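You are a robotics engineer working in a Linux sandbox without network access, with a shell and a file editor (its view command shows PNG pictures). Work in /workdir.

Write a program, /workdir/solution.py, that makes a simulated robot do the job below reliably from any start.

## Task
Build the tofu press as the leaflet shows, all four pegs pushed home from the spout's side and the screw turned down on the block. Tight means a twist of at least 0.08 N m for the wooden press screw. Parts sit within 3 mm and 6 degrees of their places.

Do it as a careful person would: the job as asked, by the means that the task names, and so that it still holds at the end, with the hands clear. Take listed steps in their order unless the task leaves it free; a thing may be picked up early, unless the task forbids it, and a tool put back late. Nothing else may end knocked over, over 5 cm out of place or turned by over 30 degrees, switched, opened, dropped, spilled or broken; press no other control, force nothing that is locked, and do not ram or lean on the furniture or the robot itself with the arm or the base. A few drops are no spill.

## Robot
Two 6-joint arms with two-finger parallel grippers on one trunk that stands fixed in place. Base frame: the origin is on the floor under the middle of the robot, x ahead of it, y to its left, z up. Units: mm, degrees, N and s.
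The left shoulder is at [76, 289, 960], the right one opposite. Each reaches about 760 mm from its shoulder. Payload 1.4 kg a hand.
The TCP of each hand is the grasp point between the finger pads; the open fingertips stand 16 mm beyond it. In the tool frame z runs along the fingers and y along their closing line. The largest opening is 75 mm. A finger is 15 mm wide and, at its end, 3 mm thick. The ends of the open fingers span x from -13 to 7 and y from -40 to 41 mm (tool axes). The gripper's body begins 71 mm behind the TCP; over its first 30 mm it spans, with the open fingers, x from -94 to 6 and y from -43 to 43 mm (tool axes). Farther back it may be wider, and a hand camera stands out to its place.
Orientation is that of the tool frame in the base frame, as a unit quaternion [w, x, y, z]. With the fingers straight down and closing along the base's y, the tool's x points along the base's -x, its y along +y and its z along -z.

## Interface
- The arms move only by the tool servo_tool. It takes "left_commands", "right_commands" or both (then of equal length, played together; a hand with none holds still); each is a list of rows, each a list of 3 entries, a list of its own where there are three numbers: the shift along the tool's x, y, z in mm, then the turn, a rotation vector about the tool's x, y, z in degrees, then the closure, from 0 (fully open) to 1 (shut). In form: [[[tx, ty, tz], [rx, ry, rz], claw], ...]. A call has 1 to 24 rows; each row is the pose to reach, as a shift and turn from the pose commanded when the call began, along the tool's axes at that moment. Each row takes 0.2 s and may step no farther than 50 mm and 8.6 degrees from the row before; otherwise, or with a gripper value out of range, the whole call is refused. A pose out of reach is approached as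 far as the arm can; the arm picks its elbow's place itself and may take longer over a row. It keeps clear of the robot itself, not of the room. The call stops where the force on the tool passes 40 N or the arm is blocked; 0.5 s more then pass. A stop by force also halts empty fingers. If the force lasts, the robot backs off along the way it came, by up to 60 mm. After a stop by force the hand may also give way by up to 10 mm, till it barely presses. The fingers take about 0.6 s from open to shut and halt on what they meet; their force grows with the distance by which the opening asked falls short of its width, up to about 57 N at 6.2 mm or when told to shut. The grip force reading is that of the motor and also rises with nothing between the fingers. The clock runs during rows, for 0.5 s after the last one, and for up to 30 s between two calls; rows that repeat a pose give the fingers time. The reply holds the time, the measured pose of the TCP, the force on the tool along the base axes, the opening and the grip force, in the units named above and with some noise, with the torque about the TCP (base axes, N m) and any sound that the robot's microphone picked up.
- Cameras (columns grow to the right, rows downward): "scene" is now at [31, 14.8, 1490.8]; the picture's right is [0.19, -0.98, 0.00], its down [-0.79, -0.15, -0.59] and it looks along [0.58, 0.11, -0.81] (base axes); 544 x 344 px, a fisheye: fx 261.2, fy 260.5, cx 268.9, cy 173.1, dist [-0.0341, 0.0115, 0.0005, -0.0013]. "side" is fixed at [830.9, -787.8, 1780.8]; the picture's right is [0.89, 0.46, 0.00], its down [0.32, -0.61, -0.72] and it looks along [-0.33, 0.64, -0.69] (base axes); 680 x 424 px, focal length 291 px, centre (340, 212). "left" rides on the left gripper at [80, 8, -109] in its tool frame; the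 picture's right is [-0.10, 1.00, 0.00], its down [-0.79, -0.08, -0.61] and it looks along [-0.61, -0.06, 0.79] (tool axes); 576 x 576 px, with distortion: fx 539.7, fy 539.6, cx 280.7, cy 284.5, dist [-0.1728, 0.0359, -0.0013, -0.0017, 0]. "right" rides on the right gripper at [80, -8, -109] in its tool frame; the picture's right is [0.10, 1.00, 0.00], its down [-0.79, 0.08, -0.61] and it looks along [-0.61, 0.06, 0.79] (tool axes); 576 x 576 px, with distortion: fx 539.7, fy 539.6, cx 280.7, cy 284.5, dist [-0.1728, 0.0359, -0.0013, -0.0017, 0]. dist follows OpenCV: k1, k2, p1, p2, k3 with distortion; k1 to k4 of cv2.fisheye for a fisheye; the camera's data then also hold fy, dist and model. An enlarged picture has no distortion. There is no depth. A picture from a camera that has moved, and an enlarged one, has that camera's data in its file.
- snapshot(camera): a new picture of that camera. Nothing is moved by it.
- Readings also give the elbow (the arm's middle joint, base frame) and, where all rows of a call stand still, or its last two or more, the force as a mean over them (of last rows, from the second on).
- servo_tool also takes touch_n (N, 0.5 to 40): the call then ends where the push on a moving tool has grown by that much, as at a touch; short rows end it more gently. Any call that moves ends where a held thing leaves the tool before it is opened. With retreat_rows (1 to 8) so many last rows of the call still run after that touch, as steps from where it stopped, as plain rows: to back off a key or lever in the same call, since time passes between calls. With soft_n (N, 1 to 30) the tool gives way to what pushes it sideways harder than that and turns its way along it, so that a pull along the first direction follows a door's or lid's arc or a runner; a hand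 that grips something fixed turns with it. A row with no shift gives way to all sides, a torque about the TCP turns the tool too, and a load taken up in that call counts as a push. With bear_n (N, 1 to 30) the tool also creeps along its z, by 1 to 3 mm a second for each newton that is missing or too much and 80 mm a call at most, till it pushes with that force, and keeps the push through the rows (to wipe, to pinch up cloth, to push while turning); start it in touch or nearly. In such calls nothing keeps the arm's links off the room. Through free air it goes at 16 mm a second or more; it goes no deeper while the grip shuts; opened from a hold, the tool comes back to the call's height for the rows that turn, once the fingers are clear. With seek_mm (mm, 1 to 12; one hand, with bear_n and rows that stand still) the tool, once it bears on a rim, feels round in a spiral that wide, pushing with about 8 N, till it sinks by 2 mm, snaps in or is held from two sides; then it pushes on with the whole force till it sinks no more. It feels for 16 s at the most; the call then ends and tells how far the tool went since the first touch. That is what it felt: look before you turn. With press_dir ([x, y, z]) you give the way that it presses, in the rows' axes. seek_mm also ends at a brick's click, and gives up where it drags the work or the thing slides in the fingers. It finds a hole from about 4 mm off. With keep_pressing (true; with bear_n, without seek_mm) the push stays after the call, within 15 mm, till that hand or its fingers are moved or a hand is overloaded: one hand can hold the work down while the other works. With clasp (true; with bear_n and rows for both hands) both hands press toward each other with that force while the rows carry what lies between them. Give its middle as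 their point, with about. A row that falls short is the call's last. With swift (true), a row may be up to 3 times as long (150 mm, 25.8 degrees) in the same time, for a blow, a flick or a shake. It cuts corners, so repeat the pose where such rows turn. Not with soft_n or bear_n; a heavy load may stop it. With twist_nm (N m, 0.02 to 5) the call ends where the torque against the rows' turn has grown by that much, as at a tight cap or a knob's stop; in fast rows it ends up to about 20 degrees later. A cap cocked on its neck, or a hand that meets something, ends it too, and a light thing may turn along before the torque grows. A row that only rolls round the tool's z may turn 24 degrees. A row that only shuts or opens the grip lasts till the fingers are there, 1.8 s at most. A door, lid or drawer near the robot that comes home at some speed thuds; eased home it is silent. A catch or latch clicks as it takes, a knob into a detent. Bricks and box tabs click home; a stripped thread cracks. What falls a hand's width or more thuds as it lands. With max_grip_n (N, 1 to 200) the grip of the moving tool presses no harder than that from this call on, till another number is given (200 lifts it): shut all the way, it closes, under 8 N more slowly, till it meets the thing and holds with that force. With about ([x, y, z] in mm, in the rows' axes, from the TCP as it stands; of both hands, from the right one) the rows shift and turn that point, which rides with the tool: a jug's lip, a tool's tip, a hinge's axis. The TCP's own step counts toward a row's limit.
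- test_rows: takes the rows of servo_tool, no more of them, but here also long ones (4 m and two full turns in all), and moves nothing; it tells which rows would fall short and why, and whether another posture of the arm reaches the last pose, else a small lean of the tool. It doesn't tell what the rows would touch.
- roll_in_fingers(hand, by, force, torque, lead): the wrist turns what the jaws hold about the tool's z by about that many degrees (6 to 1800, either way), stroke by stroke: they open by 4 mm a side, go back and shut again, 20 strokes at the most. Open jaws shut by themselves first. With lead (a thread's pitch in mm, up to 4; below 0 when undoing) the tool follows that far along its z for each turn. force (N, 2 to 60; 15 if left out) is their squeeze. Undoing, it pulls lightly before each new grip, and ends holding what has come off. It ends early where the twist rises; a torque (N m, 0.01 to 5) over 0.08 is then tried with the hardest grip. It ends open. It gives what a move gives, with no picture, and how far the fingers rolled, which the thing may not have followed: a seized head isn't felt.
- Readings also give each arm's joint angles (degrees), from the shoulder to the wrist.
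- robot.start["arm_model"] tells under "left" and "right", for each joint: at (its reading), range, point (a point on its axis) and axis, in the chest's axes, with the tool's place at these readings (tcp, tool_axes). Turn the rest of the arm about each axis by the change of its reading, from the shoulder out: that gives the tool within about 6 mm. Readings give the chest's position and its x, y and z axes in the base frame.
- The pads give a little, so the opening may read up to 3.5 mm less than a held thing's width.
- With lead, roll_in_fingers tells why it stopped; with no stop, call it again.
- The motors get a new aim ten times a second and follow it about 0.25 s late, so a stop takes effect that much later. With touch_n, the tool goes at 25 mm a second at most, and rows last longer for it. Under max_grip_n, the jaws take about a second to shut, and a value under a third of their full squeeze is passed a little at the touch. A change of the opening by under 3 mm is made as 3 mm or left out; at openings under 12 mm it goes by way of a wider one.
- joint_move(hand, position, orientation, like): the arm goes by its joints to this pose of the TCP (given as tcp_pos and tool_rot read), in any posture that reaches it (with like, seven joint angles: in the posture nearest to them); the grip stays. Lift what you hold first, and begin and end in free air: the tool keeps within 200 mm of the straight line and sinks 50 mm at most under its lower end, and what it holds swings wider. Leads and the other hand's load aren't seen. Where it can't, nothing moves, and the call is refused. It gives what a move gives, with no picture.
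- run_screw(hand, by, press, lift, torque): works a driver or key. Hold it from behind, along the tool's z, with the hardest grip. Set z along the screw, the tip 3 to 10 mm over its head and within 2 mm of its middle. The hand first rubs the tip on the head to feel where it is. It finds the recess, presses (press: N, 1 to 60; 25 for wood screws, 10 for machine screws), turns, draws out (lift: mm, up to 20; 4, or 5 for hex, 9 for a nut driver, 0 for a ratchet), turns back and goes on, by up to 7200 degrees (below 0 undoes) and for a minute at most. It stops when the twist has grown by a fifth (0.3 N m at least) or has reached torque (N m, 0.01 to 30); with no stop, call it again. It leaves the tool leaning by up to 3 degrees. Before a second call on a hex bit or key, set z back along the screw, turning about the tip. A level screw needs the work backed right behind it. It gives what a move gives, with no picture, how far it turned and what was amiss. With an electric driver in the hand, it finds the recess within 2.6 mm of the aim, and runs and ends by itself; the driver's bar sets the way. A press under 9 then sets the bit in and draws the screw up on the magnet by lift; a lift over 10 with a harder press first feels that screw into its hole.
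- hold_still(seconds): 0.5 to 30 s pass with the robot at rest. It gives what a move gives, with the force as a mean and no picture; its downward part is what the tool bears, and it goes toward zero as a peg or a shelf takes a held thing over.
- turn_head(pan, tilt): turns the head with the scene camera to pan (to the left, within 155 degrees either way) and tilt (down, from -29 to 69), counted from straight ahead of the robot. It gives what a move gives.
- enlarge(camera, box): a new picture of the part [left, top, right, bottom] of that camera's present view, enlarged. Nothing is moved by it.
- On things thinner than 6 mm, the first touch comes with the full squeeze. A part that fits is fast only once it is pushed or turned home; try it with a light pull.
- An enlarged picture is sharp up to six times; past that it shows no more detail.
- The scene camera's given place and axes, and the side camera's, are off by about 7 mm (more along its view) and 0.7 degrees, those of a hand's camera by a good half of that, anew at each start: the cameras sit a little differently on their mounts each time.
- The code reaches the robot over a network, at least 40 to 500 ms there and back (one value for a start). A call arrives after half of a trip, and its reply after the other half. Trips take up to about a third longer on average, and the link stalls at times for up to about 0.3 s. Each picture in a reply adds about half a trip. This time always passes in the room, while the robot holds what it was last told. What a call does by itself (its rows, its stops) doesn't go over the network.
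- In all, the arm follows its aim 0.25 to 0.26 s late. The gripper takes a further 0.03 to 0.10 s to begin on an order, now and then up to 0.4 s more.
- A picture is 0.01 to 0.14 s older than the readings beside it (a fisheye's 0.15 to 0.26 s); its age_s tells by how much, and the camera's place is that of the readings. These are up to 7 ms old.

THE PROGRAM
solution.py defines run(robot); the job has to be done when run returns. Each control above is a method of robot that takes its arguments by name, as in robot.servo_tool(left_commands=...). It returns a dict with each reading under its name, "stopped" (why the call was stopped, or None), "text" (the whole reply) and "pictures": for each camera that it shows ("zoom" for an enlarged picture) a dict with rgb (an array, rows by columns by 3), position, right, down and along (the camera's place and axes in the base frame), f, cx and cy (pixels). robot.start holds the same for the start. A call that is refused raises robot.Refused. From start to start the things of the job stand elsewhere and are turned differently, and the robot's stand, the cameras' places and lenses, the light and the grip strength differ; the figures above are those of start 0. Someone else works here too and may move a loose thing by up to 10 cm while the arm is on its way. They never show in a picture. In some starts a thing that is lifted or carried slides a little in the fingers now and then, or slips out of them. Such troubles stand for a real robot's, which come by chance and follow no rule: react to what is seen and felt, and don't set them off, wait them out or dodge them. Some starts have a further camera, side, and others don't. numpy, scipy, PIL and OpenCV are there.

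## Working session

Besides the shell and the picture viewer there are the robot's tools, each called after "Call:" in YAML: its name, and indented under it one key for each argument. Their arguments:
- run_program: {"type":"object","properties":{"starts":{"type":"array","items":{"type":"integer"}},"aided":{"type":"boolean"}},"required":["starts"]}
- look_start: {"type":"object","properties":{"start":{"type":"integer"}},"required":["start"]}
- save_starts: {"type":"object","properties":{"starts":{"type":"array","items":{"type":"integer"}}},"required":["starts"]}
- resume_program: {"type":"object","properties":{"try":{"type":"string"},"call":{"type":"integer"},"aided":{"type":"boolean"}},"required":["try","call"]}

Start 0 reads:
clock: 0.0
left_tcp_pos: [323.1, 90.2, 968.6]
left_tool_rot: [0.003, 0.0, 1.0, 0.003]
left_force: [-0.2, 0.0, 0.7]
left_ft_torque: [0.0, -0.01, -0.02]
left_gripper_width: 74.9
left_grasp_force: 0.0
left_joint angles: [34.6, 22.0, 0.0, 80.7, 77.1, 90.5, 34.6]
left_elbow: [158.1, 231.8, 1204.9]
right_tcp_pos: [277.5, -185.2, 1024.3]
right_tool_rot: [0.0, 0.0, 1.0, 0.003]
right_force: [0.8, -0.1, -0.4]
right_ft_torque: [-0.04, 0.01, 0.01]
right_gripper_width: 74.9
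right_grasp_force: 0.1
right_joint angles: [23.5, 3.5, 0.0, 90.9, 85.5, 89.6, 23.5]
right_elbow: [93.1, -286.1, 1224.1]
chest position: [0.1, 0.1, 960.2]
chest axes: [[1.0, -0.0002, 0.0], [0.0002, 1.0, 0.0], [0.0, 0.0, 1.0]]
head pan, tilt: [10.9, 53.6]
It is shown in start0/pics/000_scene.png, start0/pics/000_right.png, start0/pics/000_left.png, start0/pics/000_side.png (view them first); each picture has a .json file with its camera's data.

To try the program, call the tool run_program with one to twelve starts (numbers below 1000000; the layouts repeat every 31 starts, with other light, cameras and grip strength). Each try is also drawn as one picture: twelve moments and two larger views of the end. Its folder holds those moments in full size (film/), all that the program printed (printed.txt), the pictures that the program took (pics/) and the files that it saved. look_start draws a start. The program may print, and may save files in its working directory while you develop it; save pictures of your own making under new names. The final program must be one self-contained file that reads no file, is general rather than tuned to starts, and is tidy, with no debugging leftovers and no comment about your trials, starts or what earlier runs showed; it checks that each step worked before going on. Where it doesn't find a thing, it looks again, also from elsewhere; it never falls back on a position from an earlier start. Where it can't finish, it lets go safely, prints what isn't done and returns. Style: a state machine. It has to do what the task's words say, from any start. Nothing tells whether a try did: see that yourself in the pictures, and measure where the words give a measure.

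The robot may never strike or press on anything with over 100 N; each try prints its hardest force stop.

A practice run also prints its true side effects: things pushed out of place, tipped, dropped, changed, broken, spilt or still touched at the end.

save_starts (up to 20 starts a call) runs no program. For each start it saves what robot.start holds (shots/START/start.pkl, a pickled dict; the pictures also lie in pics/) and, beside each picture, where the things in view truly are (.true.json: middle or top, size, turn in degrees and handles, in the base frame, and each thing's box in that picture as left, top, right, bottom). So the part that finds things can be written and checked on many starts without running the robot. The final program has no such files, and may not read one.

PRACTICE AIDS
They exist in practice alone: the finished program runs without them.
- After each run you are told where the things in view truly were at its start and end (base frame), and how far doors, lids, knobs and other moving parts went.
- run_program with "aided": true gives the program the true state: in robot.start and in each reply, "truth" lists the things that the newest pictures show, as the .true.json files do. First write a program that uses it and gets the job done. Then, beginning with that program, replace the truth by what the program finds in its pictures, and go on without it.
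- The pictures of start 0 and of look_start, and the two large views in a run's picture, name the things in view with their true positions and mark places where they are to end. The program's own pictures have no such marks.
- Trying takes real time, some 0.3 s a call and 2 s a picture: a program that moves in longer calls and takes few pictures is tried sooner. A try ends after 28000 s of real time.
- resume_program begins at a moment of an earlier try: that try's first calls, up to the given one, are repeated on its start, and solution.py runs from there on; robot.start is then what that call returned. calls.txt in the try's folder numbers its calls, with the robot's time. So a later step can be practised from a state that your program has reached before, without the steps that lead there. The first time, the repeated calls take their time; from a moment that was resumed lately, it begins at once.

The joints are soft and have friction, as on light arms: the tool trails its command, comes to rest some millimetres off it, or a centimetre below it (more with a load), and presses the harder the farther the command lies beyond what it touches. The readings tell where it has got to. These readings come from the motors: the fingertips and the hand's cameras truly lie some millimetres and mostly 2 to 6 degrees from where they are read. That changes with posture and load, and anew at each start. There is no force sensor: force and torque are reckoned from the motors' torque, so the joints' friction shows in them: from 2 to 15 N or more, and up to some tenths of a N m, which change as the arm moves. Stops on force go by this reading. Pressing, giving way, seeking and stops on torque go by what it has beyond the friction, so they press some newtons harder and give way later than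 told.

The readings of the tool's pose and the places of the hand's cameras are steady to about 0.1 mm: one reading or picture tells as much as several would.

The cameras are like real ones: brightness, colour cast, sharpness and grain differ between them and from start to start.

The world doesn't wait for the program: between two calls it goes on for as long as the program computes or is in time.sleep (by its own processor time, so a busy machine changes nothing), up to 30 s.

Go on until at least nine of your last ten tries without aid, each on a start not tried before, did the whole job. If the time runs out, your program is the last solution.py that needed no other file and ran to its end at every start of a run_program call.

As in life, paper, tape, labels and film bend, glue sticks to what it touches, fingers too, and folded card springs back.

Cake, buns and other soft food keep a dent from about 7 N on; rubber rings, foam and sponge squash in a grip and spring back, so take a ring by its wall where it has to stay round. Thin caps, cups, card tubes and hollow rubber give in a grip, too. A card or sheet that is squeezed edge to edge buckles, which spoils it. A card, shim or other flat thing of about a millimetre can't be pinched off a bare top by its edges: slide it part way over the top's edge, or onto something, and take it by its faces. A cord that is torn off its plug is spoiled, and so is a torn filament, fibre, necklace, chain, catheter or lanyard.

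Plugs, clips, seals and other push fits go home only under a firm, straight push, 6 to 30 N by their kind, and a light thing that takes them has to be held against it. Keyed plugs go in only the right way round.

```bash
cd /workdir; ls -laR . | head -50; cat start0/pics/*.json; nproc; free -g; python3 -c "import cv2, scipy, numpy; print(cv2.__version__, scipy.__version__, numpy.__version__)"
```

```text
.:
total 16
drwxr-xr-x  4 agent agent 4096 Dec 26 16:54 .
drwxr-xr-x 22 root  root  4096 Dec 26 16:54 ..
drwxr-xr-x  2 agent agent 4096 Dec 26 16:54 pics
drwxr-xr-x  3 agent agent 4096 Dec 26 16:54 start0

./pics:
total 8
drwxr-xr-x 2 agent agent 4096 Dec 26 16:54 .
drwxr-xr-x 4 agent agent 4096 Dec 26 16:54 ..

./start0:
total 12
drwxr-xr-x 3 agent agent 4096 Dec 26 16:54 .
drwxr-xr-x 4 agent agent 4096 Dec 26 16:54 ..
drwxr-xr-x 2 agent agent 4096 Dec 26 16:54 pics

./start0/pics:
total 1656
drwxr-xr-x 2 agent agent   4096 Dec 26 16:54 .
drwxr-xr-x 3 agent agent   4096 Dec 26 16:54 ..
-rw-r--r-- 1 agent agent    274 Jan  1  1970 000_left.json
-rw-r--r-- 1 agent agent 505723 Jan  1  1970 000_left.png
-rw-r--r-- 1 agent agent    276 Jan  1  1970 000_right.json
-rw-r--r-- 1 agent agent 349935 Jan  1  1970 000_right.png
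-rw-r--r-- 1 agent agent    269 Jan  1  1970 000_scene.json
-rw-r--r-- 1 agent agent 331117 Jan  1  1970 000_scene.png
-rw-r--r-- 1 agent agent    195 Jan  1  1970 000_side.json
-rw-r--r-- 1 agent agent 478833 Jan  1  1970 000_side.png
{"position": [242.2, 97.0, 1078.0], "right": [0.0963, 0.9953, 0.0052], "down": [0.7834, -0.079, 0.6165], "along": [0.614, -0.0553, -0.7873], "f": 539.7, "cx": 280.7, "cy": 284.5, "fy": 539.6, "dist": [-0.1728, 0.0359, -0.0013, -0.0017, 0], "model": "radial", "age_s": 0.028}{"position": [198.2, -193.9, 1133.8], "right": [-0.0989, 0.9951, 0.0067], "down": [0.7877, 0.0741, 0.6114], "along": [0.608, 0.0658, -0.7912], "f": 539.7, "cx": 280.7, "cy": 284.5, "fy": 539.6, "dist": [-0.1728, 0.0359, -0.0013, -0.0017, 0], "model": "radial", "age_s": 0.025}{"position": [31.0, 14.8, 1490.8], "right": [0.1887, -0.982, 0.0], "down": [-0.7907, -0.1519, -0.5931], "along": [0.5824, 0.1119, -0.8052], "f": 261.2, "cx": 268.9, "cy": 173.1, "fy": 260.5, "dist": [-0.0341, 0.0115, 0.0005, -0.0013], "model": "fisheye", "age_s": 0.19}{"position": [830.9, -787.8, 1780.8], "right": [0.887, 0.4617, 0.0], "down": [0.3193, -0.6134, -0.7224], "along": [-0.3335, 0.6407, -0.6915], "f": 290.6, "cx": 340.0, "cy": 212.0, "age_s": 0.039}2
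               total        used        free      shared  buff/cache   available
Mem:               3           0           3           0           0           3
Swap:              0           0           0
4.12.0 1.16.1 2.3.5
```

View /workdir/start0/pics/000_scene.png

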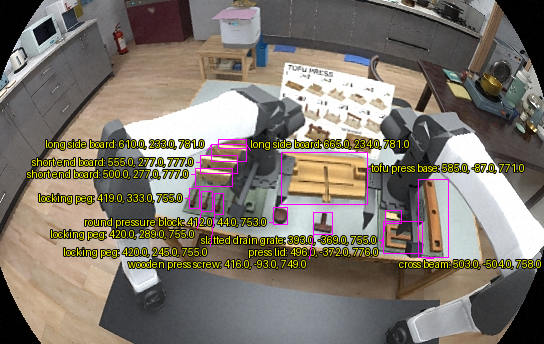

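View /workdir/start0/pics/000_right.png

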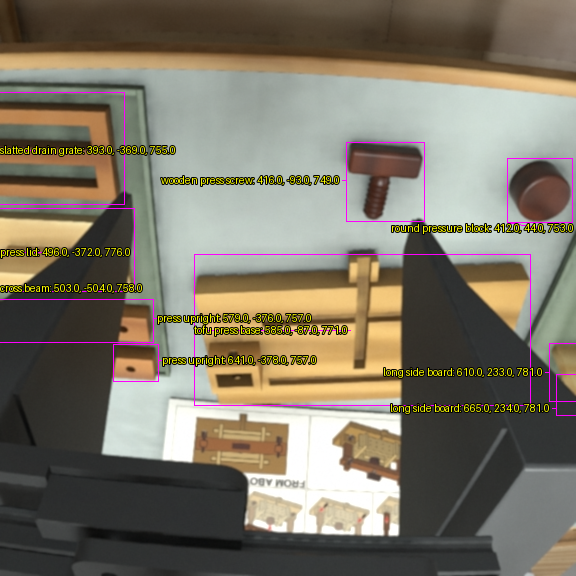

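View /workdir/start0/pics/000_left.png

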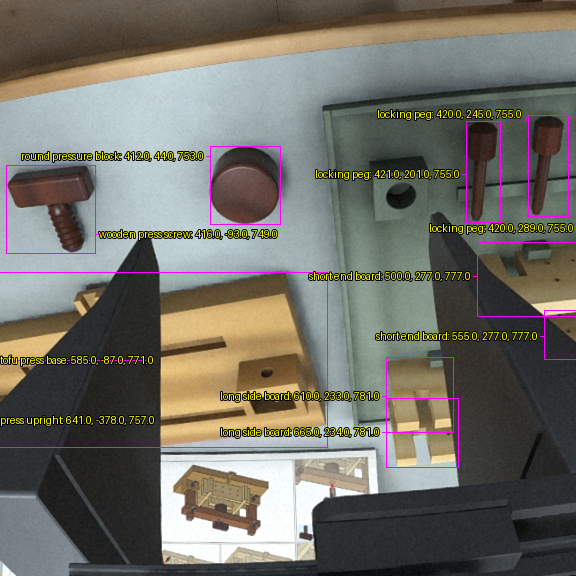

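View /workdir/start0/pics/000_side.png

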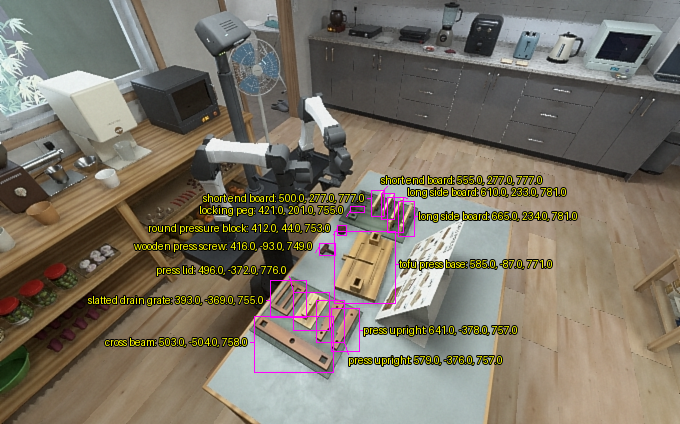

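Call:
save_starts:
  starts: [0,1,2,3,4,5,6,7,8,9,10,11,12,13,14,15,16,17,18,19]

```text
shots/0: start.pkl, pics/000_scene.true.json, pics/000_right.true.json, pics/000_left.true.json, pics/000_side.true.json
shots/1: start.pkl, pics/000_scene.true.json, pics/000_right.true.json, pics/000_left.true.json, pics/000_side.true.json
shots/2: start.pkl, pics/000_scene.true.json, pics/000_right.true.json, pics/000_left.true.json, pics/000_side.true.json
shots/3: start.pkl, pics/000_scene.true.json, pics/000_right.true.json, pics/000_left.true.json, pics/000_side.true.json
shots/4: start.pkl, pics/000_scene.true.json, pics/000_right.true.json, pics/000_left.true.json, pics/000_side.true.json
shots/5: start.pkl, pics/000_scene.true.json, pics/000_right.true.json, pics/000_left.true.json, pics/000_side.true.json
shots/6: start.pkl, pics/000_scene.true.json, pics/000_right.true.json, pics/000_left.true.json, pics/000_side.true.json
shots/7: start.pkl, pics/000_scene.true.json, pics/000_right.true.json, pics/000_left.true.json, pics/000_side.true.json
shots/8: start.pkl, pics/000_scene.true.json, pics/000_right.true.json, pics/000_left.true.json, pics/000_side.true.json
shots/9: start.pkl, pics/000_scene.true.json, pics/000_right.true.json, pics/000_left.true.json, pics/000_side.true.json
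shots/10: start.pkl, pics/000_scene.true.json, pics/000_right.true.json, pics/000_left.true.json, pics/000_side.true.json
shots/11: start.pkl, pics/000_scene.true.json, pics/000_right.true.json, pics/000_left.true.json, pics/000_side.true.json
shots/12: start.pkl, pics/000_scene.true.json, pics/000_right.true.json, pics/000_left.true.json, pics/000_side.true.json
shots/13: start.pkl, pics/000_scene.true.json, pics/000_right.true.json, pics/000_left.true.json, pics/000_side.true.json
shots/14: start.pkl, pics/000_scene.true.json, pics/000_right.true.json, pics/000_left.true.json, pics/000_side.true.json
shots/15: start.pkl, pics/000_scene.true.json, pics/000_right.true.json, pics/000_left.true.json, pics/000_side.true.json
shots/16: start.pkl, pics/000_scene.true.json, pics/000_right.true.json, pics/000_left.true.json, pics/000_side.true.json
shots/17: start.pkl, pics/000_scene.true.json, pics/000_right.true.json, pics/000_left.true.json, pics/000_side.true.json
shots/18: start.pkl, pics/000_scene.true.json, pics/000_right.true.json, pics/000_left.true.json, pics/000_side.true.json
shots/19: start.pkl, pics/000_scene.true.json, pics/000_right.true.json, pics/000_left.true.json, pics/000_side.true.json
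```

```bash
cd /workdir; cat > solution.py <<'E'
import pickle
def run(robot):
    s=robot.start
    for k,v in s.items():
        if k!='pictures': print(k, repr(v)[:3000])
    print([m for m in dir(robot) if not m.startswith('_')])
    r=robot.enlarge(camera='scene', box=[270,55,405,150])
    print(r['text'])
    print({k:(v if k!='rgb' else v.shape) for k,v in r['pictures']['zoom'].items()})
    r=robot.enlarge(camera='scene', box=[275,60,340,105])
    r=robot.enlarge(camera='scene', box=[335,65,400,110])
    r=robot.enlarge(camera='scene', box=[275,100,340,145])
    r=robot.enlarge(camera='scene', box=[335,100,400,145])
    r=robot.enlarge(camera='scene', box=[270,140,380,240])
E
```

```text
(no output)
```

Call:
run_program:
  starts: [0]
  aided: true

```text
start 0: the program ran to its end; ended at 2 s after 6 calls; force stops 0; side effects: none; picture: runs/002_start0/film.png
truly, at the start (base frame, mm): tofu press base middle [585.0, -87.0, 771.0], turned -84.0 degrees; long side board middle [665.0, 234.0, 781.0], turned -89.0 degrees; long side board middle [610.0, 233.0, 781.0], turned -89.0 degrees; short end board middle [555.0, 277.0, 777.0], turned -89.0 degrees; short end board middle [500.0, 277.0, 777.0], turned -89.0 degrees; slatted drain grate middle [393.0, -369.0, 755.0], turned -92.0 degrees; press lid middle [496.0, -372.0, 776.0], turned -92.0 degrees; round pressure block middle [412.0, 44.0, 753.0], turned 95.0 degrees; press upright middle [641.0, -378.0, 757.0], turned -2.0 degrees; press upright middle [579.0, -376.0, 757.0], turned -2.0 degrees; cross beam middle [503.0, -504.0, 758.0], turned -2.0 degrees; locking peg middle [419.0, 333.0, 755.0], turned -89.0 degrees; locking peg middle [420.0, 289.0, 755.0], turned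 -89.0 degrees; locking peg middle [420.0, 245.0, 755.0], turned -89.0 degrees; locking peg middle [421.0, 201.0, 755.0], turned -89.0 degrees; wooden press screw middle [416.0, -93.0, 749.0], turned -92.0 degrees
truly, at the end (base frame, mm): tofu press base middle [585.0, -87.0, 771.0], turned -84.0 degrees; long side board middle [665.0, 234.0, 781.0], turned -89.0 degrees; long side board middle [610.0, 233.0, 781.0], turned -89.0 degrees; short end board middle [555.0, 277.0, 777.0], turned -89.0 degrees; short end board middle [500.0, 277.0, 777.0], turned -89.0 degrees; slatted drain grate middle [393.0, -369.0, 755.0], turned -92.0 degrees; press lid middle [496.0, -372.0, 776.0], turned -92.0 degrees; round pressure block middle [412.0, 44.0, 753.0], turned 95.0 degrees; press upright middle [641.0, -378.0, 757.0], turned -2.0 degrees; press upright middle [579.0, -376.0, 757.0], turned -2.0 degrees; cross beam middle [503.0, -504.0, 758.0], turned -2.0 degrees; locking peg middle [419.0, 333.0, 755.0], turned -89.0 degrees; locking peg middle [420.0, 289.0, 755.0], turned -89.0 degrees; locking peg middle [420.0, 245.0, 755.0], turned -89.0 degrees; locking peg middle [421.0, 201.0, 755.0], turned -89.0 degrees; wooden press screw middle [416.0, -93.0, 749.0], turned -92.0 degrees
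0.0, 42.0, 22.0], 'yaw': -2.0, 'tilt': 0, 'foot_top_z': [747.0, 769.0]}, {'name': 'locking peg', 'centre': [419.0, 333.0, 755.0], 'size': [17.0, 17.0, 70.0], 'yaw': -89.0, 'tilt': 90, 'foot_top_z': [747.0, 764.0]}, {'name': 'locking peg', 'centre': [420.0, 289.0, 755.0], 'size': [17.0, 17.0, 70.0], 'yaw': -89.0, 'tilt': 90, 'foot_top_z': [747.0, 764.0]}, {'name': 'locking peg', 'centre': [420.0, 245.0, 755.0], 'size': [17.0, 17.0, 70.0], 'yaw': -89.0, 'tilt': 90, 'foot_top_z': [747.0, 764.0]}, {'name': 'locking peg', 'centre': [421.0, 201.0, 755.0], 'size': [17.0, 17.0, 70.0], 'yaw': -89.0, 'tilt': 90, 'foot_top_z': [747.0, 764.0]}, {'name': 'wooden press screw', 'centre': [416.0, -93.0, 749.0], 'size': [58.0, 18.0, 64.0], 'yaw': -92.0, 'tilt': 90, 'foot_top_z': [740.0, 758.0]}]
arm_model {'left': {'at': [34.55, 22.02, 0.0, 80.73, 77.08, 90.47, 34.56], 'range': [[-148.0, 173.0], [-88.0, 118.0], [0.0, 0.0], [2.0, 175.0], [-88.0, 88.0], [2.0, 178.0], [-118.0, 118.0]], 'point': [[60.0, 300.0, -40.9], [76.5, 288.6, 0.0], [76.5, 288.6, 0.0], [158.0, 232.5, 244.7], [365.7, 89.5, 249.2], [398.4, 67.0, 175.3], [366.1, 89.5, 139.9]], 'axis': [[0.0, 0.0, -1.0], [0.5672, 0.8236, 0.0], [0.0, 0.0, 0.0], [0.5672, 0.8236, 0.0], [0.5672, 0.8236, 0.0], [0.8236, -0.5672, 0.0029], [-0.007, -0.0051, 1.0]], 'slides': [False, False, False, False, False, False, False], 'tcp': [323.1, 90.2, 8.6], 'tool_axes': [[-1.0, -0.0002, -0.007], [-0.0002, 1.0, 0.0051], [0.007, 0.0051, -1.0]]}, 'right': {'at': [23.51, 3.53, 0.0, 90.88, 85.47, 89.62, 23.47], 'range': [[-148.0, 173.0], [-88.0, 118.0], [0.0, 0.0], [2.0, 175.0], [-88.0, 88.0], [2.0, 178.0], [-118.0, 118.0]], 'point': [[60.0, -300.0, -40.9], [78.3, -292.0, 0.0], [78.3, -292.0, 0.0], [93.2, -285.5, 263.5], [321.4, -186.2, 304.5], [357.8, -170.4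, 230.6], [321.6, -185.9, 195.2]], 'axis': [[0.0, 0.0, 1.0], [-0.399, 0.917, 0.0], [0.0, 0.0, 0.0], [-0.399, 0.917, 0.0], [-0.399, 0.917, 0.0], [-0.917, -0.399, -0.0022], [-0.0006, 0.0069, -1.0]], 'slides': [False, False, False, False, False, False, False], 'tcp': [277.5, -185.1, 64.2], 'tool_axes': [[-1.0, -0.0008, 0.0006], [-0.0008, 1.0, 0.0069], [-0.0006, 0.0069, -1.0]]}}
['Refused', 'start']
3.30 times; it has an f, cx and cy of its own
{'position': array([  31. ,   14.8, 1490.8]), 'right': array([ 0.1889, -0.982 ,  0.    ]), 'down': array([-0.7907, -0.1521, -0.5931]), 'along': array([ 0.5824,  0.112 , -0.8052]), 'f': 861.3, 'cx': -3.7, 'cy': 548.4, 'age_s': 0.186, 'rgb': (544, 544, 3)}
```

```bash
cd /workdir; ls -R runs | head -40; cat runs/002_start0/printed.txt | cut -c1-4000; cat shots/0/pics/000_scene.true.json; cat runs/002_start0/calls.txt
```

```text
runs:
002_start0

runs/002_start0:
calls.txt
film
film.png
pics
printed.txt
solution.py

runs/002_start0/film:
00_0s.png
01_0s.png
02_0s.png
03_0s.png
04_0s.png
05_0s.png
06_2s.png
07_2s.png
08_2s.png
09_2s.png
10_2s.png
11_2s.png

runs/002_start0/pics:
000_left.json
000_left.png
000_right.json
000_right.png
000_scene.json
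000_scene.png
000_side.json
000_side.png
001_zoom.json
001_zoom.png
002_zoom.json
002_zoom.png
003_zoom.json
003_zoom.png
stopped None
text 'clock: 0.0\nleft_tcp_pos: [323.1, 90.2, 968.6]\nleft_tool_rot: [0.003, 0.0, 1.0, 0.003]\nleft_force: [-0.2, 0.0, 0.7]\nleft_ft_torque: [0.0, -0.01, -0.02]\nleft_gripper_width: 74.9\nleft_grasp_force: 0.0\nleft_joint angles: [34.6, 22.0, 0.0, 80.7, 77.1, 90.5, 34.6]\nleft_elbow: [158.1, 231.8, 1204.9]\nright_tcp_pos: [277.5, -185.2, 1024.3]\nright_tool_rot: [0.0, 0.0, 1.0, 0.003]\nright_force: [0.8, -0.1, -0.4]\nright_ft_torque: [-0.04, 0.01, 0.01]\nright_gripper_width: 74.9\nright_grasp_force: 0.1\nright_joint angles: [23.5, 3.5, 0.0, 90.9, 85.5, 89.6, 23.5]\nright_elbow: [93.1, -286.1, 1224.1]\nchest position: [0.1, 0.1, 960.2]\nchest axes: [[1.0, -0.0002, 0.0], [0.0002, 1.0, 0.0], [0.0, 0.0, 1.0]]\nhead pan, tilt: [10.9, 53.6]'
clock 0.0
left_tcp_pos [323.1, 90.2, 968.6]
left_tool_rot [0.003, 0.0, 1.0, 0.003]
left_force [-0.2, 0.0, 0.7]
left_ft_torque [0.0, -0.01, -0.02]
left_gripper_width 74.9
left_grasp_force 0.0
left_joint angles [34.6, 22.0, 0.0, 80.7, 77.1, 90.5, 34.6]
left_elbow [158.1, 231.8, 1204.9]
right_tcp_pos [277.5, -185.2, 1024.3]
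right_tool_rot [0.0, 0.0, 1.0, 0.003]
right_force [0.8, -0.1, -0.4]
right_ft_torque [-0.04, 0.01, 0.01]
right_gripper_width 74.9
right_grasp_force 0.1
right_joint angles [23.5, 3.5, 0.0, 90.9, 85.5, 89.6, 23.5]
right_elbow [93.1, -286.1, 1224.1]
chest position [0.1, 0.1, 960.2]
chest axes [[1.0, -0.0002, 0.0], [0.0002, 1.0, 0.0], [0.0, 0.0, 1.0]]
head pan, tilt [10.9, 53.6]
truth [{'name': 'tofu press base', 'centre': [585.0, -87.0, 771.0], 'size': [310.0, 193.0, 62.0], 'yaw': -84.0, 'tilt': 0, 'foot_top_z': [740.0, 802.0]}, {'name': 'long side board', 'centre': [665.0, 234.0, 781.0], 'size': [190.0, 12.0, 68.0], 'yaw': -89.0, 'tilt': 0, 'foot_top_z': [747.0, 815.0]}, {'name': 'long side board', 'centre': [610.0, 233.0, 781.0], 'size': [190.0, 12.0, 68.0], 'yaw': -89.0, 'tilt': 0, 'foot_top_z': [747.0, 815.0]}, {'name': 'short end board', 'centre': [555.0, 277.0, 777.0], 'size': [140.0, 12.0, 60.0], 'yaw': -89.0, 'tilt': 0, 'foot_top_z': [747.0, 807.0]}, {'name': 'short end board', 'centre': [500.0, 277.0, 777.0], 'size': [140.0, 12.0, 60.0], 'yaw': -89.0, 'tilt': 0, 'foot_top_z': [747.0, 807.0]}, {'name': 'slatted drain grate', 'centre': [393.0, -369.0, 755.0], 'size': [128.0, 78.0, 16.0], 'yaw': -92.0, 'tilt': 0, 'foot_top_z': [747.0, 763.0]}, {'name': 'press lid', 'centre': [496.0, -372.0, 776.0], 'size': [128.0, 78.0, 59.0], 'yaw': -92.0, 'tilt': 0, 'foot_top_z': [747.0, 806.0]}, {'name': 'round pressure block', 'centre': [412.0, 44.0, 753.0], 'size': [46.0, 46.0, 26.0], 'yaw': 95.0, 'tilt': 0, 'foot_top_z': [740.0, 766.0]}, {'name': 'press upright', 'centre': [641.0, -378.0, 757.0], 'size': [34.0, 20.0, 158.0], 'yaw': -2.0, 'tilt': 90, 'foot_top_z': [747.0, 767.0]}, {'name': 'press upright', 'centre': [579.0, -376.0, 757.0], 'size': [34.0, 20.0, 158.0], 'yaw': -2.0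, 'tilt': 90, 'foot_top_z': [747.0, 767.0]}, {'name': 'cross beam', 'centre': [503.0, -504.0, 758.0], 'size': [300.0, 42.0, 22.0], 'yaw': -2.0, 'tilt': 0, 'foot_top_z': [747.0, 769.0]}, {'name': 'locking peg', 'centre': [419.0, 333.0, 755.0], 'size': [17.0, 17.0, 70.0], 'yaw': -89.0, 'tilt': 90, 'foot_top_z': [747.0, 764.0]}, {'name': 'locking peg', 'centre': [420.0, 289.0, 755.0], 'size': [17.0, 17.0, 70.0], 'yaw': -89.0, 'tilt': 90, 'foot_top_z': [747.0, 764.0]}, {'name': 'locking peg', 'centre': [420.0, 245.0, 755.0], 'size': [17.0, 17.0, 70.0], 'yaw': -89.0, 'tilt': 90, 'foot_top_z': [747.0, 764.0]}, {'name': 'locking peg', 'centre': [421.0, 201.0, 755.0], 'size': [17.0, 17.0, 70.0], 'yaw': -89.0, 'tilt': 90, 'foot_top_z': [747.0, 764.0]}, {'name': 'wooden press screw', 'centre': [416.0, -93.0, 749.0], 'size': [58.0, 18.0, 64.0], 'yaw': -92.0, 'tilt': 90, 'foot_top_z': [740.0, 758.0]}]
arm_model {'left': {'at': [34.55, 22.02, 0.0, 80.73, 77.08, 90.47, 34.56], 'range': [[-148.0, 173.0], [-88.0, 118.0], [0.0, 0.0], [2.0, 175.0], [-88.0, 88.0], [2.0, 178.0], [-118.0, 118.0]], 'point': [[60.0, 300.0, -40.9], [76.5, 288.6, 0.0], [76.5, 288.6, 0.0], [158.0, 232.5, 244.7], [365.7, 89.5, 249.2], [398.4, 67.0, 175.3], [366.1, 89.5, 139.9]], 'axis': [[0.0, 0.0, -1.0], [0.5672, 0.8236, 0.0], [0.0, 0.0, 0.0], [0.5672, 0.8236, 0.0], [0.5672, 0.8236, 0.0], [0.8236, -0.5672, 0.0029], [-0.007, -0.0051, 1.0]], 'slides': [False, False, False, False, False, False, False], 'tcp': [323.1, 90.2, 8.6], 'tool_axes': [[-1.0, -0.0002, -0.007], [-0.0002, 1.0, 0.0051], [0.007, 0.0051, -1.0]]}, 'right': {'at': [23.51, 3.53, 0.0, 90.88, 85.47, 89.62, 23.47], 'range': [[-148.0, 173.0], [-88.0, 118.0], [0.0, 0.0], [2.0, 175.0], [-88.0, 88.0], [2.0, 178.0], [-118.0, 118.0]], 'point': [[60.0, -300.0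, -40.9], [78.3, -292.0, 0.0], [78.3, -292.0, 0.0], [93.2, -285.5, 263.5], [321.4, -186.2, 304.5], [357.8, -170.4, 230.6], [321.6, -185.9, 195.2]], 'axis': [[0.0, 0.0, 1.0], [-0.399, 0.917, 0.0], [0.0, 0.0, 0.0], [-0.399, 0.917, 0.0], [-0.399, 0.917, 0.0], [-0.917, -0.399, -0.0022], [-0.0006, 0.0069, -1.0]], 'slides': [False, False, False, False, False, False, False], 'tcp': [277.5, -185.1, 64.2], 'tool_axes': [[-1.0, -0.0008, 0.0006], [-0.0008, 1.0, 0.0069], [-0.0006, 0.0069, -1.0]]}}
['Refused', 'start']
3.30 times; it has an f, cx and cy of its own
{'position': array([  31. ,   14.8, 1490.8]), 'right': array([ 0.1889, -0.982 ,  0.    ]), 'down': array([-0.7907, -0.1521, -0.5931]), 'along': array([ 0.5824,  0.112 , -0.8052]), 'f': 861.3, 'cx': -3.7, 'cy': 548.4, 'age_s': 0.186, 'rgb': (544, 544, 3)}
{"time_s": 0.0, "things": [{"name": "tofu press base", "centre": [585.0, -87.0, 771.0], "size": [310.0, 193.0, 62.0], "yaw": -84.0, "tilt": 0, "foot_top_z": [740.0, 802.0], "box": [281, 152, 367, 204]}, {"name": "long side board", "centre": [665.0, 234.0, 781.0], "size": [190.0, 12.0, 68.0], "yaw": -89.0, "tilt": 0, "foot_top_z": [747.0, 815.0], "box": [218, 139, 246, 148]}, {"name": "long side board", "centre": [610.0, 233.0, 781.0], "size": [190.0, 12.0, 68.0], "yaw": -89.0, "tilt": 0, "foot_top_z": [747.0, 815.0], "box": [211, 144, 246, 161]}, {"name": "short end board", "centre": [555.0, 277.0, 777.0], "size": [140.0, 12.0, 60.0], "yaw": -89.0, "tilt": 0, "foot_top_z": [747.0, 807.0], "box": [200, 155, 237, 173]}, {"name": "short end board", "centre": [500.0, 277.0, 777.0], "size": [140.0, 12.0, 60.0], "yaw": -89.0, "tilt": 0, "foot_top_z": [747.0, 807.0], "box": [195, 168, 232, 186]}, {"name": "slatted drain grate", "centre": [393.0, -369.0, 755.0], "size": [128.0, 78.0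, 16.0], "yaw": -92.0, "tilt": 0, "foot_top_z": [747.0, 763.0], "box": [383, 221, 422, 253]}, {"name": "press lid", "centre": [496.0, -372.0, 776.0], "size": [128.0, 78.0, 59.0], "yaw": -92.0, "tilt": 0, "foot_top_z": [747.0, 806.0], "box": [385, 210, 401, 223]}, {"name": "round pressure block", "centre": [412.0, 44.0, 753.0], "size": [46.0, 46.0, 26.0], "yaw": 95.0, "tilt": 0, "foot_top_z": [740.0, 766.0], "box": [273, 207, 287, 224]}, {"name": "press upright", "centre": [641.0, -378.0, 757.0], "size": [34.0, 20.0, 158.0], "yaw": -2.0, "tilt": 90, "foot_top_z": [747.0, 767.0]}, {"name": "press upright", "centre": [579.0, -376.0, 757.0], "size": [34.0, 20.0, 158.0], "yaw": -2.0, "tilt": 90, "foot_top_z": [747.0, 767.0]}, {"name": "cross beam", "centre": [503.0, -504.0, 758.0], "size": [300.0, 42.0, 22.0], "yaw": -2.0, "tilt": 0, "foot_top_z": [747.0, 769.0], "box": [418, 179, 448, 257]}, {"name": "locking peg", "centre": [419.0, 333.0, 755.0], "size": [17.0, 17.0, 70.0], "yaw": -89.0, "tilt": 90, "foot_top_z": [747.0, 764.0], "box": [189, 188, 199, 208]}, {"name": "locking peg", "centre": [420.0, 289.0, 755.0], "size": [17.0, 17.0, 70.0], "yaw": -89.0, "tilt": 90, "foot_top_z": [747.0, 764.0], "box": [201, 191, 212, 211]}, {"name": "locking peg", "centre": [420.0, 245.0, 755.0], "size": [17.0, 17.0, 70.0], "yaw": -89.0, "tilt": 90, "foot_top_z": [747.0, 764.0], "box": [214, 193, 223, 214]}, {"name": "locking peg", "centre": [421.0, 201.0, 755.0], "size": [17.0, 17.0, 70.0], "yaw": -89.0, "tilt": 90, "foot_top_z": [747.0, 764.0]}, {"name": "wooden press screw", "centre": [416.0, -93.0, 749.0], "size": [58.0, 18.0, 64.0], "yaw": -92.0, "tilt": 90, "foot_top_z": [740.0, 758.0], "box": [313, 212, 332, 234]}]}1 0.1 s enlarge
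2 0.4 s enlarge
3 0.7 s enlarge
4 0.9 s enlarge
5 1.2 s enlarge
6 1.4 s enlarge
```

View /workdir/runs/002_start0/pics/001_zoom.png

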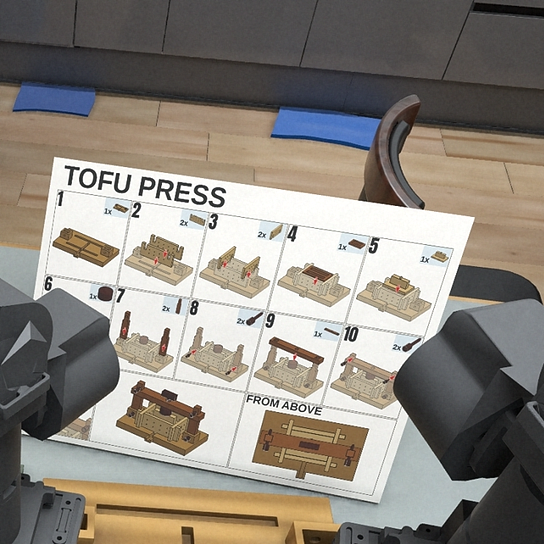

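View /workdir/runs/002_start0/pics/002_zoom.png

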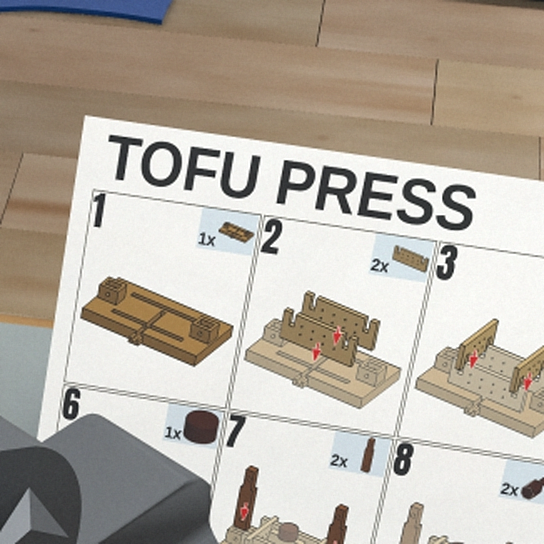

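View /workdir/runs/002_start0/film.png

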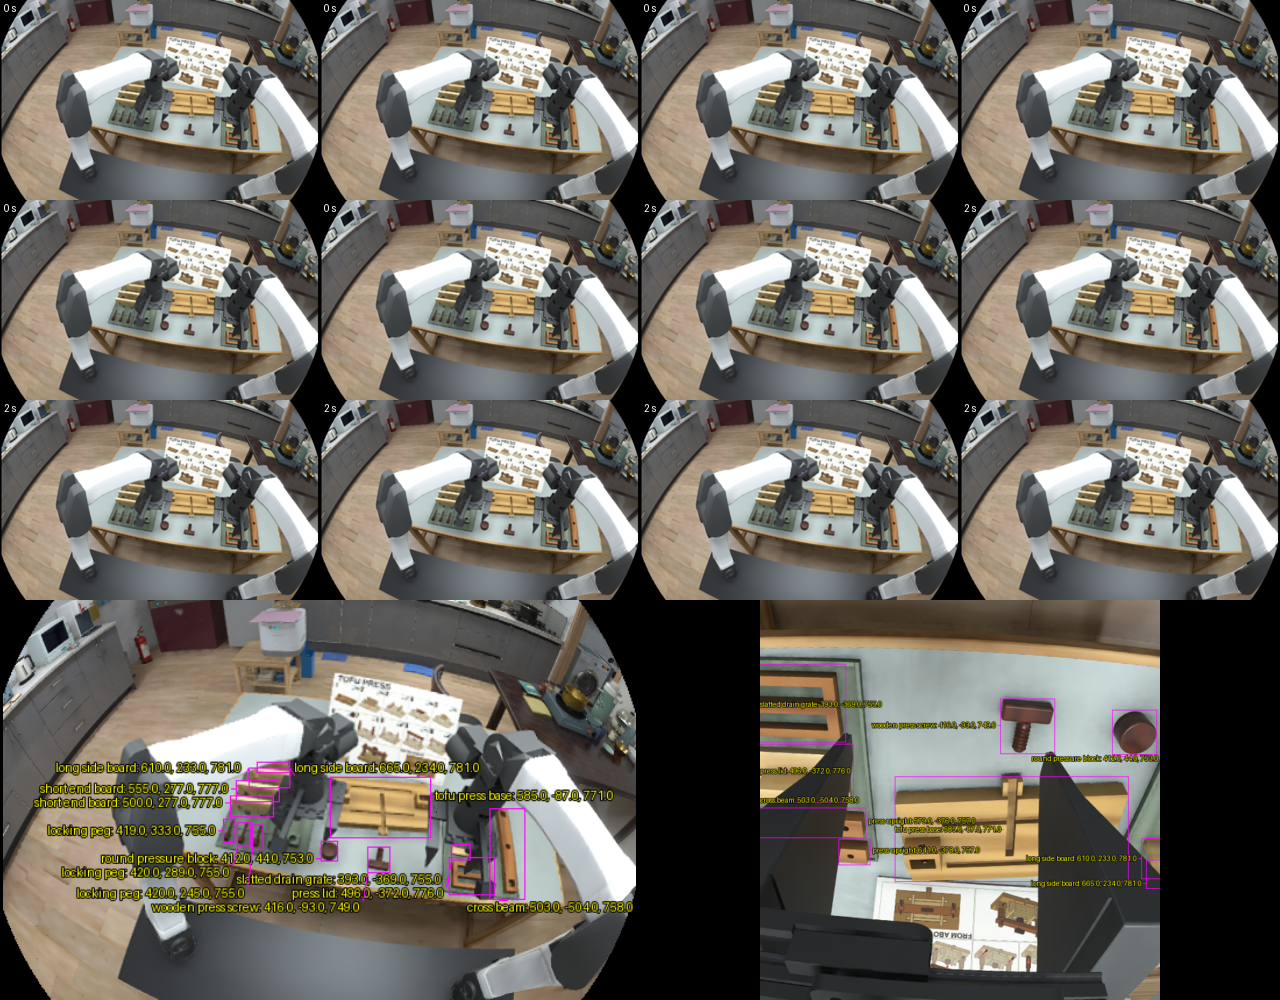

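```bash
cd /workdir; cat > ov.py <<'E'
import json,glob,pickle,numpy as np,cv2
ims=[]
for s in range(20):
    d=pickle.load(open(f'shots/{s}/start.pkl','rb'))
    T={}
    th=[]
    for f in glob.glob(f'shots/{s}/pics/*.true.json'):
        for t in json.load(open(f))['things']:
            k=(t['name'],tuple(t['centre']))
            T[k]=t
    print('---',s,d['left_tcp_pos'],d['right_tcp_pos'],d['head pan, tilt'],d['chest position'],list(d['pictures']))
    print('  '+'; '.join(f"{t['name'].split()[-1]}{[int(c) for c in t['centre']]}{int(t['yaw'])}" for k,t in sorted(T.items())))
    ims.append(d['pictures']['scene']['rgb'][:,:,::-1])
cv2.imwrite('pics/ov.png',np.vstack([np.hstack(ims[i*3:i*3+3]) for i in range(4)]))
E
python3 ov.py
```

```text
--- 0 [323.1, 90.2, 968.6] [277.5, -185.2, 1024.3] [10.9, 53.6] [0.1, 0.1, 960.2] ['scene', 'right', 'left', 'side']
  beam[503, -504, 758]-2; peg[419, 333, 755]-89; peg[420, 245, 755]-89; peg[420, 289, 755]-89; peg[421, 201, 755]-89; board[610, 233, 781]-89; board[665, 234, 781]-89; lid[496, -372, 776]-92; upright[579, -376, 757]-2; upright[641, -378, 757]-2; block[412, 44, 753]95; board[500, 277, 777]-89; board[555, 277, 777]-89; grate[393, -369, 755]-92; base[585, -87, 771]-84; screw[416, -93, 749]-92
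--- 1 [261.9, 83.1, 1014.5] [284.9, -171.1, 1006.8] [10.6, 68.8] [0.0, -0.1, 960.0] ['scene', 'right', 'left', 'side']
  beam[475, -463, 758]2; peg[364, 380, 755]-88; peg[366, 336, 755]-88; peg[368, 292, 755]-88; peg[370, 248, 755]-88; board[558, 286, 781]-88; board[613, 288, 781]-88; lid[460, -332, 776]-88; upright[543, -331, 757]2; upright[605, -328, 757]2; block[479, 186, 760]-167; board[446, 327, 777]-88; board[501, 329, 777]-88; grate[357, -336, 755]-88; base[538, -38, 771]-91; screw[337, -92, 749]-141
--- 2 [314.9, 114.1, 968.6] [358.8, -222.9, 968.5] [6.3, 57.2] [-0.0, -0.0, 960.1] ['scene', 'right', 'left', 'side']
  beam[462, -500, 758]-1; peg[375, 195, 755]-90; peg[375, 239, 755]-90; peg[375, 283, 755]-90; peg[375, 327, 755]-90; board[565, 225, 781]-90; board[620, 225, 781]-90; lid[454, -368, 776]-91; upright[537, -371, 757]-1; upright[599, -372, 757]-1; block[337, -8, 753]-81; board[455, 270, 777]-90; board[510, 270, 777]-90; grate[351, -366, 755]-91; base[502, -85, 771]-93; screw[334, -161, 749]-80
--- 3 [291.5, 161.2, 1030.5] [261.8, -71.8, 1013.0] [-7.0, 38.9] [0.2, 0.1, 960.0] ['scene', 'right', 'left', 'side']
  beam[510, -408, 758]-3; peg[425, 295, 755]-90; peg[425, 339, 755]-90; peg[425, 383, 755]-90; peg[425, 427, 755]-90; board[615, 325, 781]-90; board[670, 325, 781]-90; lid[508, -276, 776]-93; upright[591, -283, 757]-3; upright[653, -286, 757]-3; block[408, 4, 753]51; board[505, 370, 777]-90; board[560, 370, 777]-90; grate[392, -112, 748]-176; base[570, 10, 771]-90; screw[397, 104, 749]-113
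--- 4 [249.9, 482.4, 990.8] [275.3, -443.1, 966.5] [3.2, 44.4] [-0.0, -0.0, 960.0] ['scene', 'right', 'left', 'side']
  beam[512, -409, 758]-4; peg[416, 309, 755]-90; peg[417, 353, 755]-90; peg[417, 397, 755]-90; peg[417, 441, 755]-90; board[606, 338, 781]-90; board[661, 338, 781]-90; lid[512, -277, 776]-94; upright[594, -285, 757]-4; upright[656, -289, 757]-4; block[419, 153, 753]17; board[497, 384, 777]-90; board[552, 384, 777]-90; grate[384, -101, 748]-109; base[594, 14, 771]-93; screw[423, 68, 749]87
--- 5 [285.9, 425.2, 998.2] [331.4, -212.5, 968.5] [-3.5, 67.3] [-0.0, 0.0, 960.0] ['scene', 'right', 'left', 'side']
  beam[482, -514, 758]4; peg[364, 197, 755]-91; peg[365, 241, 755]-91; peg[366, 285, 755]-91; peg[367, 329, 755]-91; board[555, 222, 781]-91; board[610, 221, 781]-91; lid[463, -383, 776]-86; upright[546, -380, 757]4; upright[608, -376, 757]4; block[468, 141, 760]-91; board[446, 270, 777]-91; board[501, 268, 777]-91; grate[360, -390, 755]-86; base[543, -90, 771]-87; screw[346, -201, 749]-129
--- 6 [278.7, 445.6, 967.1] [348.1, -187.5, 968.4] [-18.2, 42.7] [-0.1, 0.2, 959.9] ['scene', 'right', 'left', 'side']
  beam[433, -552, 758]3; peg[325, 145, 755]-90; peg[325, 189, 755]-90; peg[325, 233, 755]-90; peg[325, 277, 755]-90; board[515, 175, 781]-90; board[570, 175, 781]-90; lid[415, -421, 776]-87; upright[498, -418, 757]3; upright[560, -415, 757]3; block[430, 92, 760]-90; board[405, 220, 777]-90; board[460, 220, 777]-90; grate[288, -226, 748]-178; base[469, -140, 771]-90; screw[476, 380, 749]-38
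--- 7 [299.8, 145.7, 969.3] [254.5, -95.9, 1011.5] [6.7, 67.1] [0.2, -0.1, 960.1] ['scene', 'right', 'left', 'side']
  beam[479, -413, 758]-1; peg[375, 295, 755]-90; peg[375, 339, 755]-90; peg[375, 383, 755]-90; peg[375, 427, 755]-90; board[565, 325, 781]-90; board[620, 325, 781]-90; lid[472, -281, 776]-91; upright[555, -284, 757]-1; upright[617, -285, 757]-1; block[358, 106, 753]-24; board[455, 370, 777]-90; board[510, 370, 777]-90; grate[369, -279, 755]-91; base[532, 12, 771]-88; screw[372, 183, 772]114
--- 8 [287.2, 169.8, 996.5] [286.1, -430.7, 1015.3] [14.6, 66.5] [0.0, 0.0, 960.0] ['scene', 'right', 'left', 'side']
  beam[513, -364, 758]-4; peg[418, 346, 755]-91; peg[418, 390, 755]-91; peg[419, 434, 755]-91; peg[419, 478, 755]-91; board[608, 374, 781]-91; board[663, 373, 781]-91; lid[511, -232, 776]-94; upright[594, -239, 757]-4; upright[656, -243, 757]-4; block[370, 170, 753]18; board[498, 420, 777]-91; board[553, 419, 777]-91; grate[415, -232, 755]85; base[575, 59, 771]-90; screw[384, 52, 749]57
--- 9 [267.2, 461.6, 967.4] [312.0, -114.8, 968.8] [-10.2, 44.9] [-0.0, 0.4, 959.9] ['scene', 'right', 'left', 'side']
  beam[533, -464, 758]4; peg[412, 243, 755]-90; peg[412, 287, 755]-90; peg[412, 331, 755]-90; peg[412, 375, 755]-90; board[602, 273, 781]-90; board[657, 273, 781]-90; lid[514, -333, 776]-86; upright[597, -330, 757]4; upright[659, -326, 757]4; block[527, 179, 760]10; board[492, 318, 777]-90; board[547, 318, 777]-90; grate[412, -340, 755]-86; base[563, -50, 771]-90; screw[394, 68, 749]-1
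--- 10 [307.5, 125.0, 968.8] [302.9, -137.0, 967.9] [8.4, 66.5] [-0.1, -0.0, 960.1] ['scene', 'right', 'left', 'side']
  beam[471, -458, 758]0; peg[375, 245, 755]-90; peg[375, 289, 755]-90; peg[375, 333, 755]-90; peg[375, 377, 755]-90; board[565, 275, 781]-90; board[620, 275, 781]-90; lid[459, -326, 776]-90; upright[542, -327, 757]0; upright[604, -327, 757]0; block[294, 172, 753]-22; board[455, 320, 777]-90; board[510, 320, 777]-90; grate[356, -327, 755]-90; base[501, -33, 771]-86; screw[337, -6, 749]-12
--- 11 [312.1, 114.5, 969.2] [337.4, -203.7, 968.9] [-32.4, 54.6] [0.0, 0.1, 960.0] ['scene', 'right', 'left', 'side']
  beam[466, -499, 758]2; peg[375, 195, 755]-90; peg[375, 239, 755]-90; peg[375, 283, 755]-90; peg[375, 327, 755]-90; board[565, 225, 781]-90; board[620, 225, 781]-90; lid[452, -368, 776]-88; upright[535, -367, 757]2; upright[597, -365, 757]2; block[355, -51, 753]73; board[455, 270, 777]-90; board[510, 270, 777]-90; grate[349, -371, 755]-88; base[535, -89, 771]-88; screw[288, 120, 749]-117
--- 12 [251.4, 483.2, 967.5] [318.8, -93.9, 969.0] [21.8, 68.8] [-0.0, 0.1, 959.9] ['scene', 'right', 'left', 'side']
  beam[462, -411, 758]-5; peg[375, 295, 755]-90; peg[375, 339, 755]-90; peg[375, 383, 755]-90; peg[375, 427, 755]-90; board[565, 325, 781]-90; board[620, 325, 781]-90; lid[464, -278, 776]-95; upright[546, -288, 757]-5; upright[608, -293, 757]-5; block[344, 136, 753]-13; board[455, 370, 777]-90; board[510, 370, 777]-90; grate[361, -270, 755]-95; base[508, 17, 771]-93; screw[349, 46, 749]72
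--- 13 [323.8, 226.7, 968.3] [311.2, -121.0, 969.1] [-17.4, 65.1] [0.1, -0.0, 960.1] ['scene', 'right', 'left', 'side']
  beam[525, -450, 758]-1; peg[425, 245, 755]-90; peg[425, 289, 755]-90; peg[425, 333, 755]-90; peg[425, 377, 755]-90; board[615, 275, 781]-90; board[670, 275, 781]-90; lid[517, -317, 776]-91; upright[600, -321, 757]-1; upright[662, -322, 757]-1; block[359, 53, 753]-94; board[505, 320, 777]-90; board[560, 320, 777]-90; grate[414, -316, 755]-91; base[573, -50, 771]-89; screw[479, 513, 749]-157
--- 14 [319.6, 91.4, 969.4] [295.4, -154.7, 1009.7] [19.1, 68.8] [0.1, 0.1, 960.0] ['scene', 'right', 'left', 'side']
  beam[478, -453, 758]2; peg[363, 259, 755]-94; peg[366, 303, 755]-94; peg[369, 347, 755]-94; peg[372, 391, 755]-94; board[555, 277, 781]-94; board[610, 273, 781]-94; lid[464, -321, 776]-88; upright[547, -321, 757]2; upright[609, -319, 757]2; block[330, 56, 753]-78; board[448, 329, 777]-94; board[503, 325, 777]-94; grate[361, -324, 755]-88; base[536, -38, 771]-92; screw[344, -107, 749]-165
--- 15 [226.3, 502.4, 967.6] [321.5, -94.1, 969.5] [14.1, 35.2] [-0.1, 0.1, 960.0] ['scene', 'right', 'left', 'side']
  beam[535, -397, 758]0; peg[425, 295, 755]-90; peg[425, 339, 755]-90; peg[425, 383, 755]-90; peg[425, 427, 755]-90; board[615, 325, 781]-90; board[670, 325, 781]-90; lid[525, -265, 776]-90; upright[608, -267, 757]0; upright[670, -267, 757]0; block[384, 63, 753]149; board[505, 370, 777]-90; board[560, 370, 777]-90; grate[422, -265, 755]-90; base[574, 9, 771]-94; screw[470, 539, 749]-74
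--- 16 [306.8, 129.0, 969.3] [274.4, -442.9, 1007.3] [14.4, 63.6] [-0.1, 0.2, 960.1] ['scene', 'right', 'left', 'side']
  beam[467, -469, 758]1; peg[375, 245, 755]-90; peg[375, 289, 755]-90; peg[375, 333, 755]-90; peg[375, 377, 755]-90; board[565, 275, 781]-90; board[620, 275, 781]-90; lid[456, -338, 776]-89; upright[539, -339, 757]1; upright[601, -338, 757]1; block[360, -51, 753]-78; board[455, 320, 777]-90; board[510, 320, 777]-90; grate[357, -365, 755]-80; base[536, -35, 771]-86; screw[277, 372, 749]85
--- 17 [268.2, 453.3, 967.7] [292.9, -159.2, 1014.2] [3.9, 67.6] [0.1, 0.0, 959.9] ['scene', 'right', 'left', 'side']
  beam[535, -447, 758]0; peg[409, 379, 755]-89; peg[410, 335, 755]-89; peg[411, 247, 755]-89; peg[411, 291, 755]-89; board[601, 280, 781]-89; board[656, 281, 781]-89; lid[525, -315, 776]-90; upright[608, -317, 757]0; upright[670, -317, 757]0; block[517, 196, 760]-89; board[490, 323, 777]-89; board[545, 324, 777]-89; grate[422, -315, 755]-90; base[566, -43, 771]-88; screw[385, -102, 749]94
--- 18 [300.6, 398.6, 965.9] [323.6, -225.7, 968.9] [-14.1, 51.5] [0.1, -0.0, 959.8] ['scene', 'right', 'left', 'side']
  beam[477, -569, 758]0; peg[363, 277, 755]-87; peg[365, 233, 755]-87; peg[366, 189, 755]-87; peg[368, 145, 755]-87; board[557, 183, 781]-87; board[612, 186, 781]-87; lid[466, -437, 776]-90; upright[549, -438, 757]0; upright[611, -438, 757]0; block[476, 97, 760]-87; board[445, 223, 777]-87; board[500, 226, 777]-87; grate[363, -438, 755]-90; base[510, -140, 771]-89; screw[351, -269, 749]-1
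--- 19 [309.0, 122.8, 968.7] [253.0, -106.3, 1015.4] [-18.6, 68.8] [-0.1, 0.0, 960.0] ['scene', 'right', 'left', 'side']
  beam[475, -455, 758]-1; peg[363, 254, 755]-91; peg[364, 298, 755]-91; peg[364, 342, 755]-91; peg[365, 386, 755]-91; board[553, 280, 781]-91; board[608, 279, 781]-91; lid[467, -323, 776]-91; upright[550, -326, 757]-1; upright[612, -327, 757]-1; block[467, 199, 760]-91; board[444, 327, 777]-91; board[499, 326, 777]-91; grate[364, -321, 755]-91; base[511, -37, 771]-86; screw[338, 35, 749]-123
```

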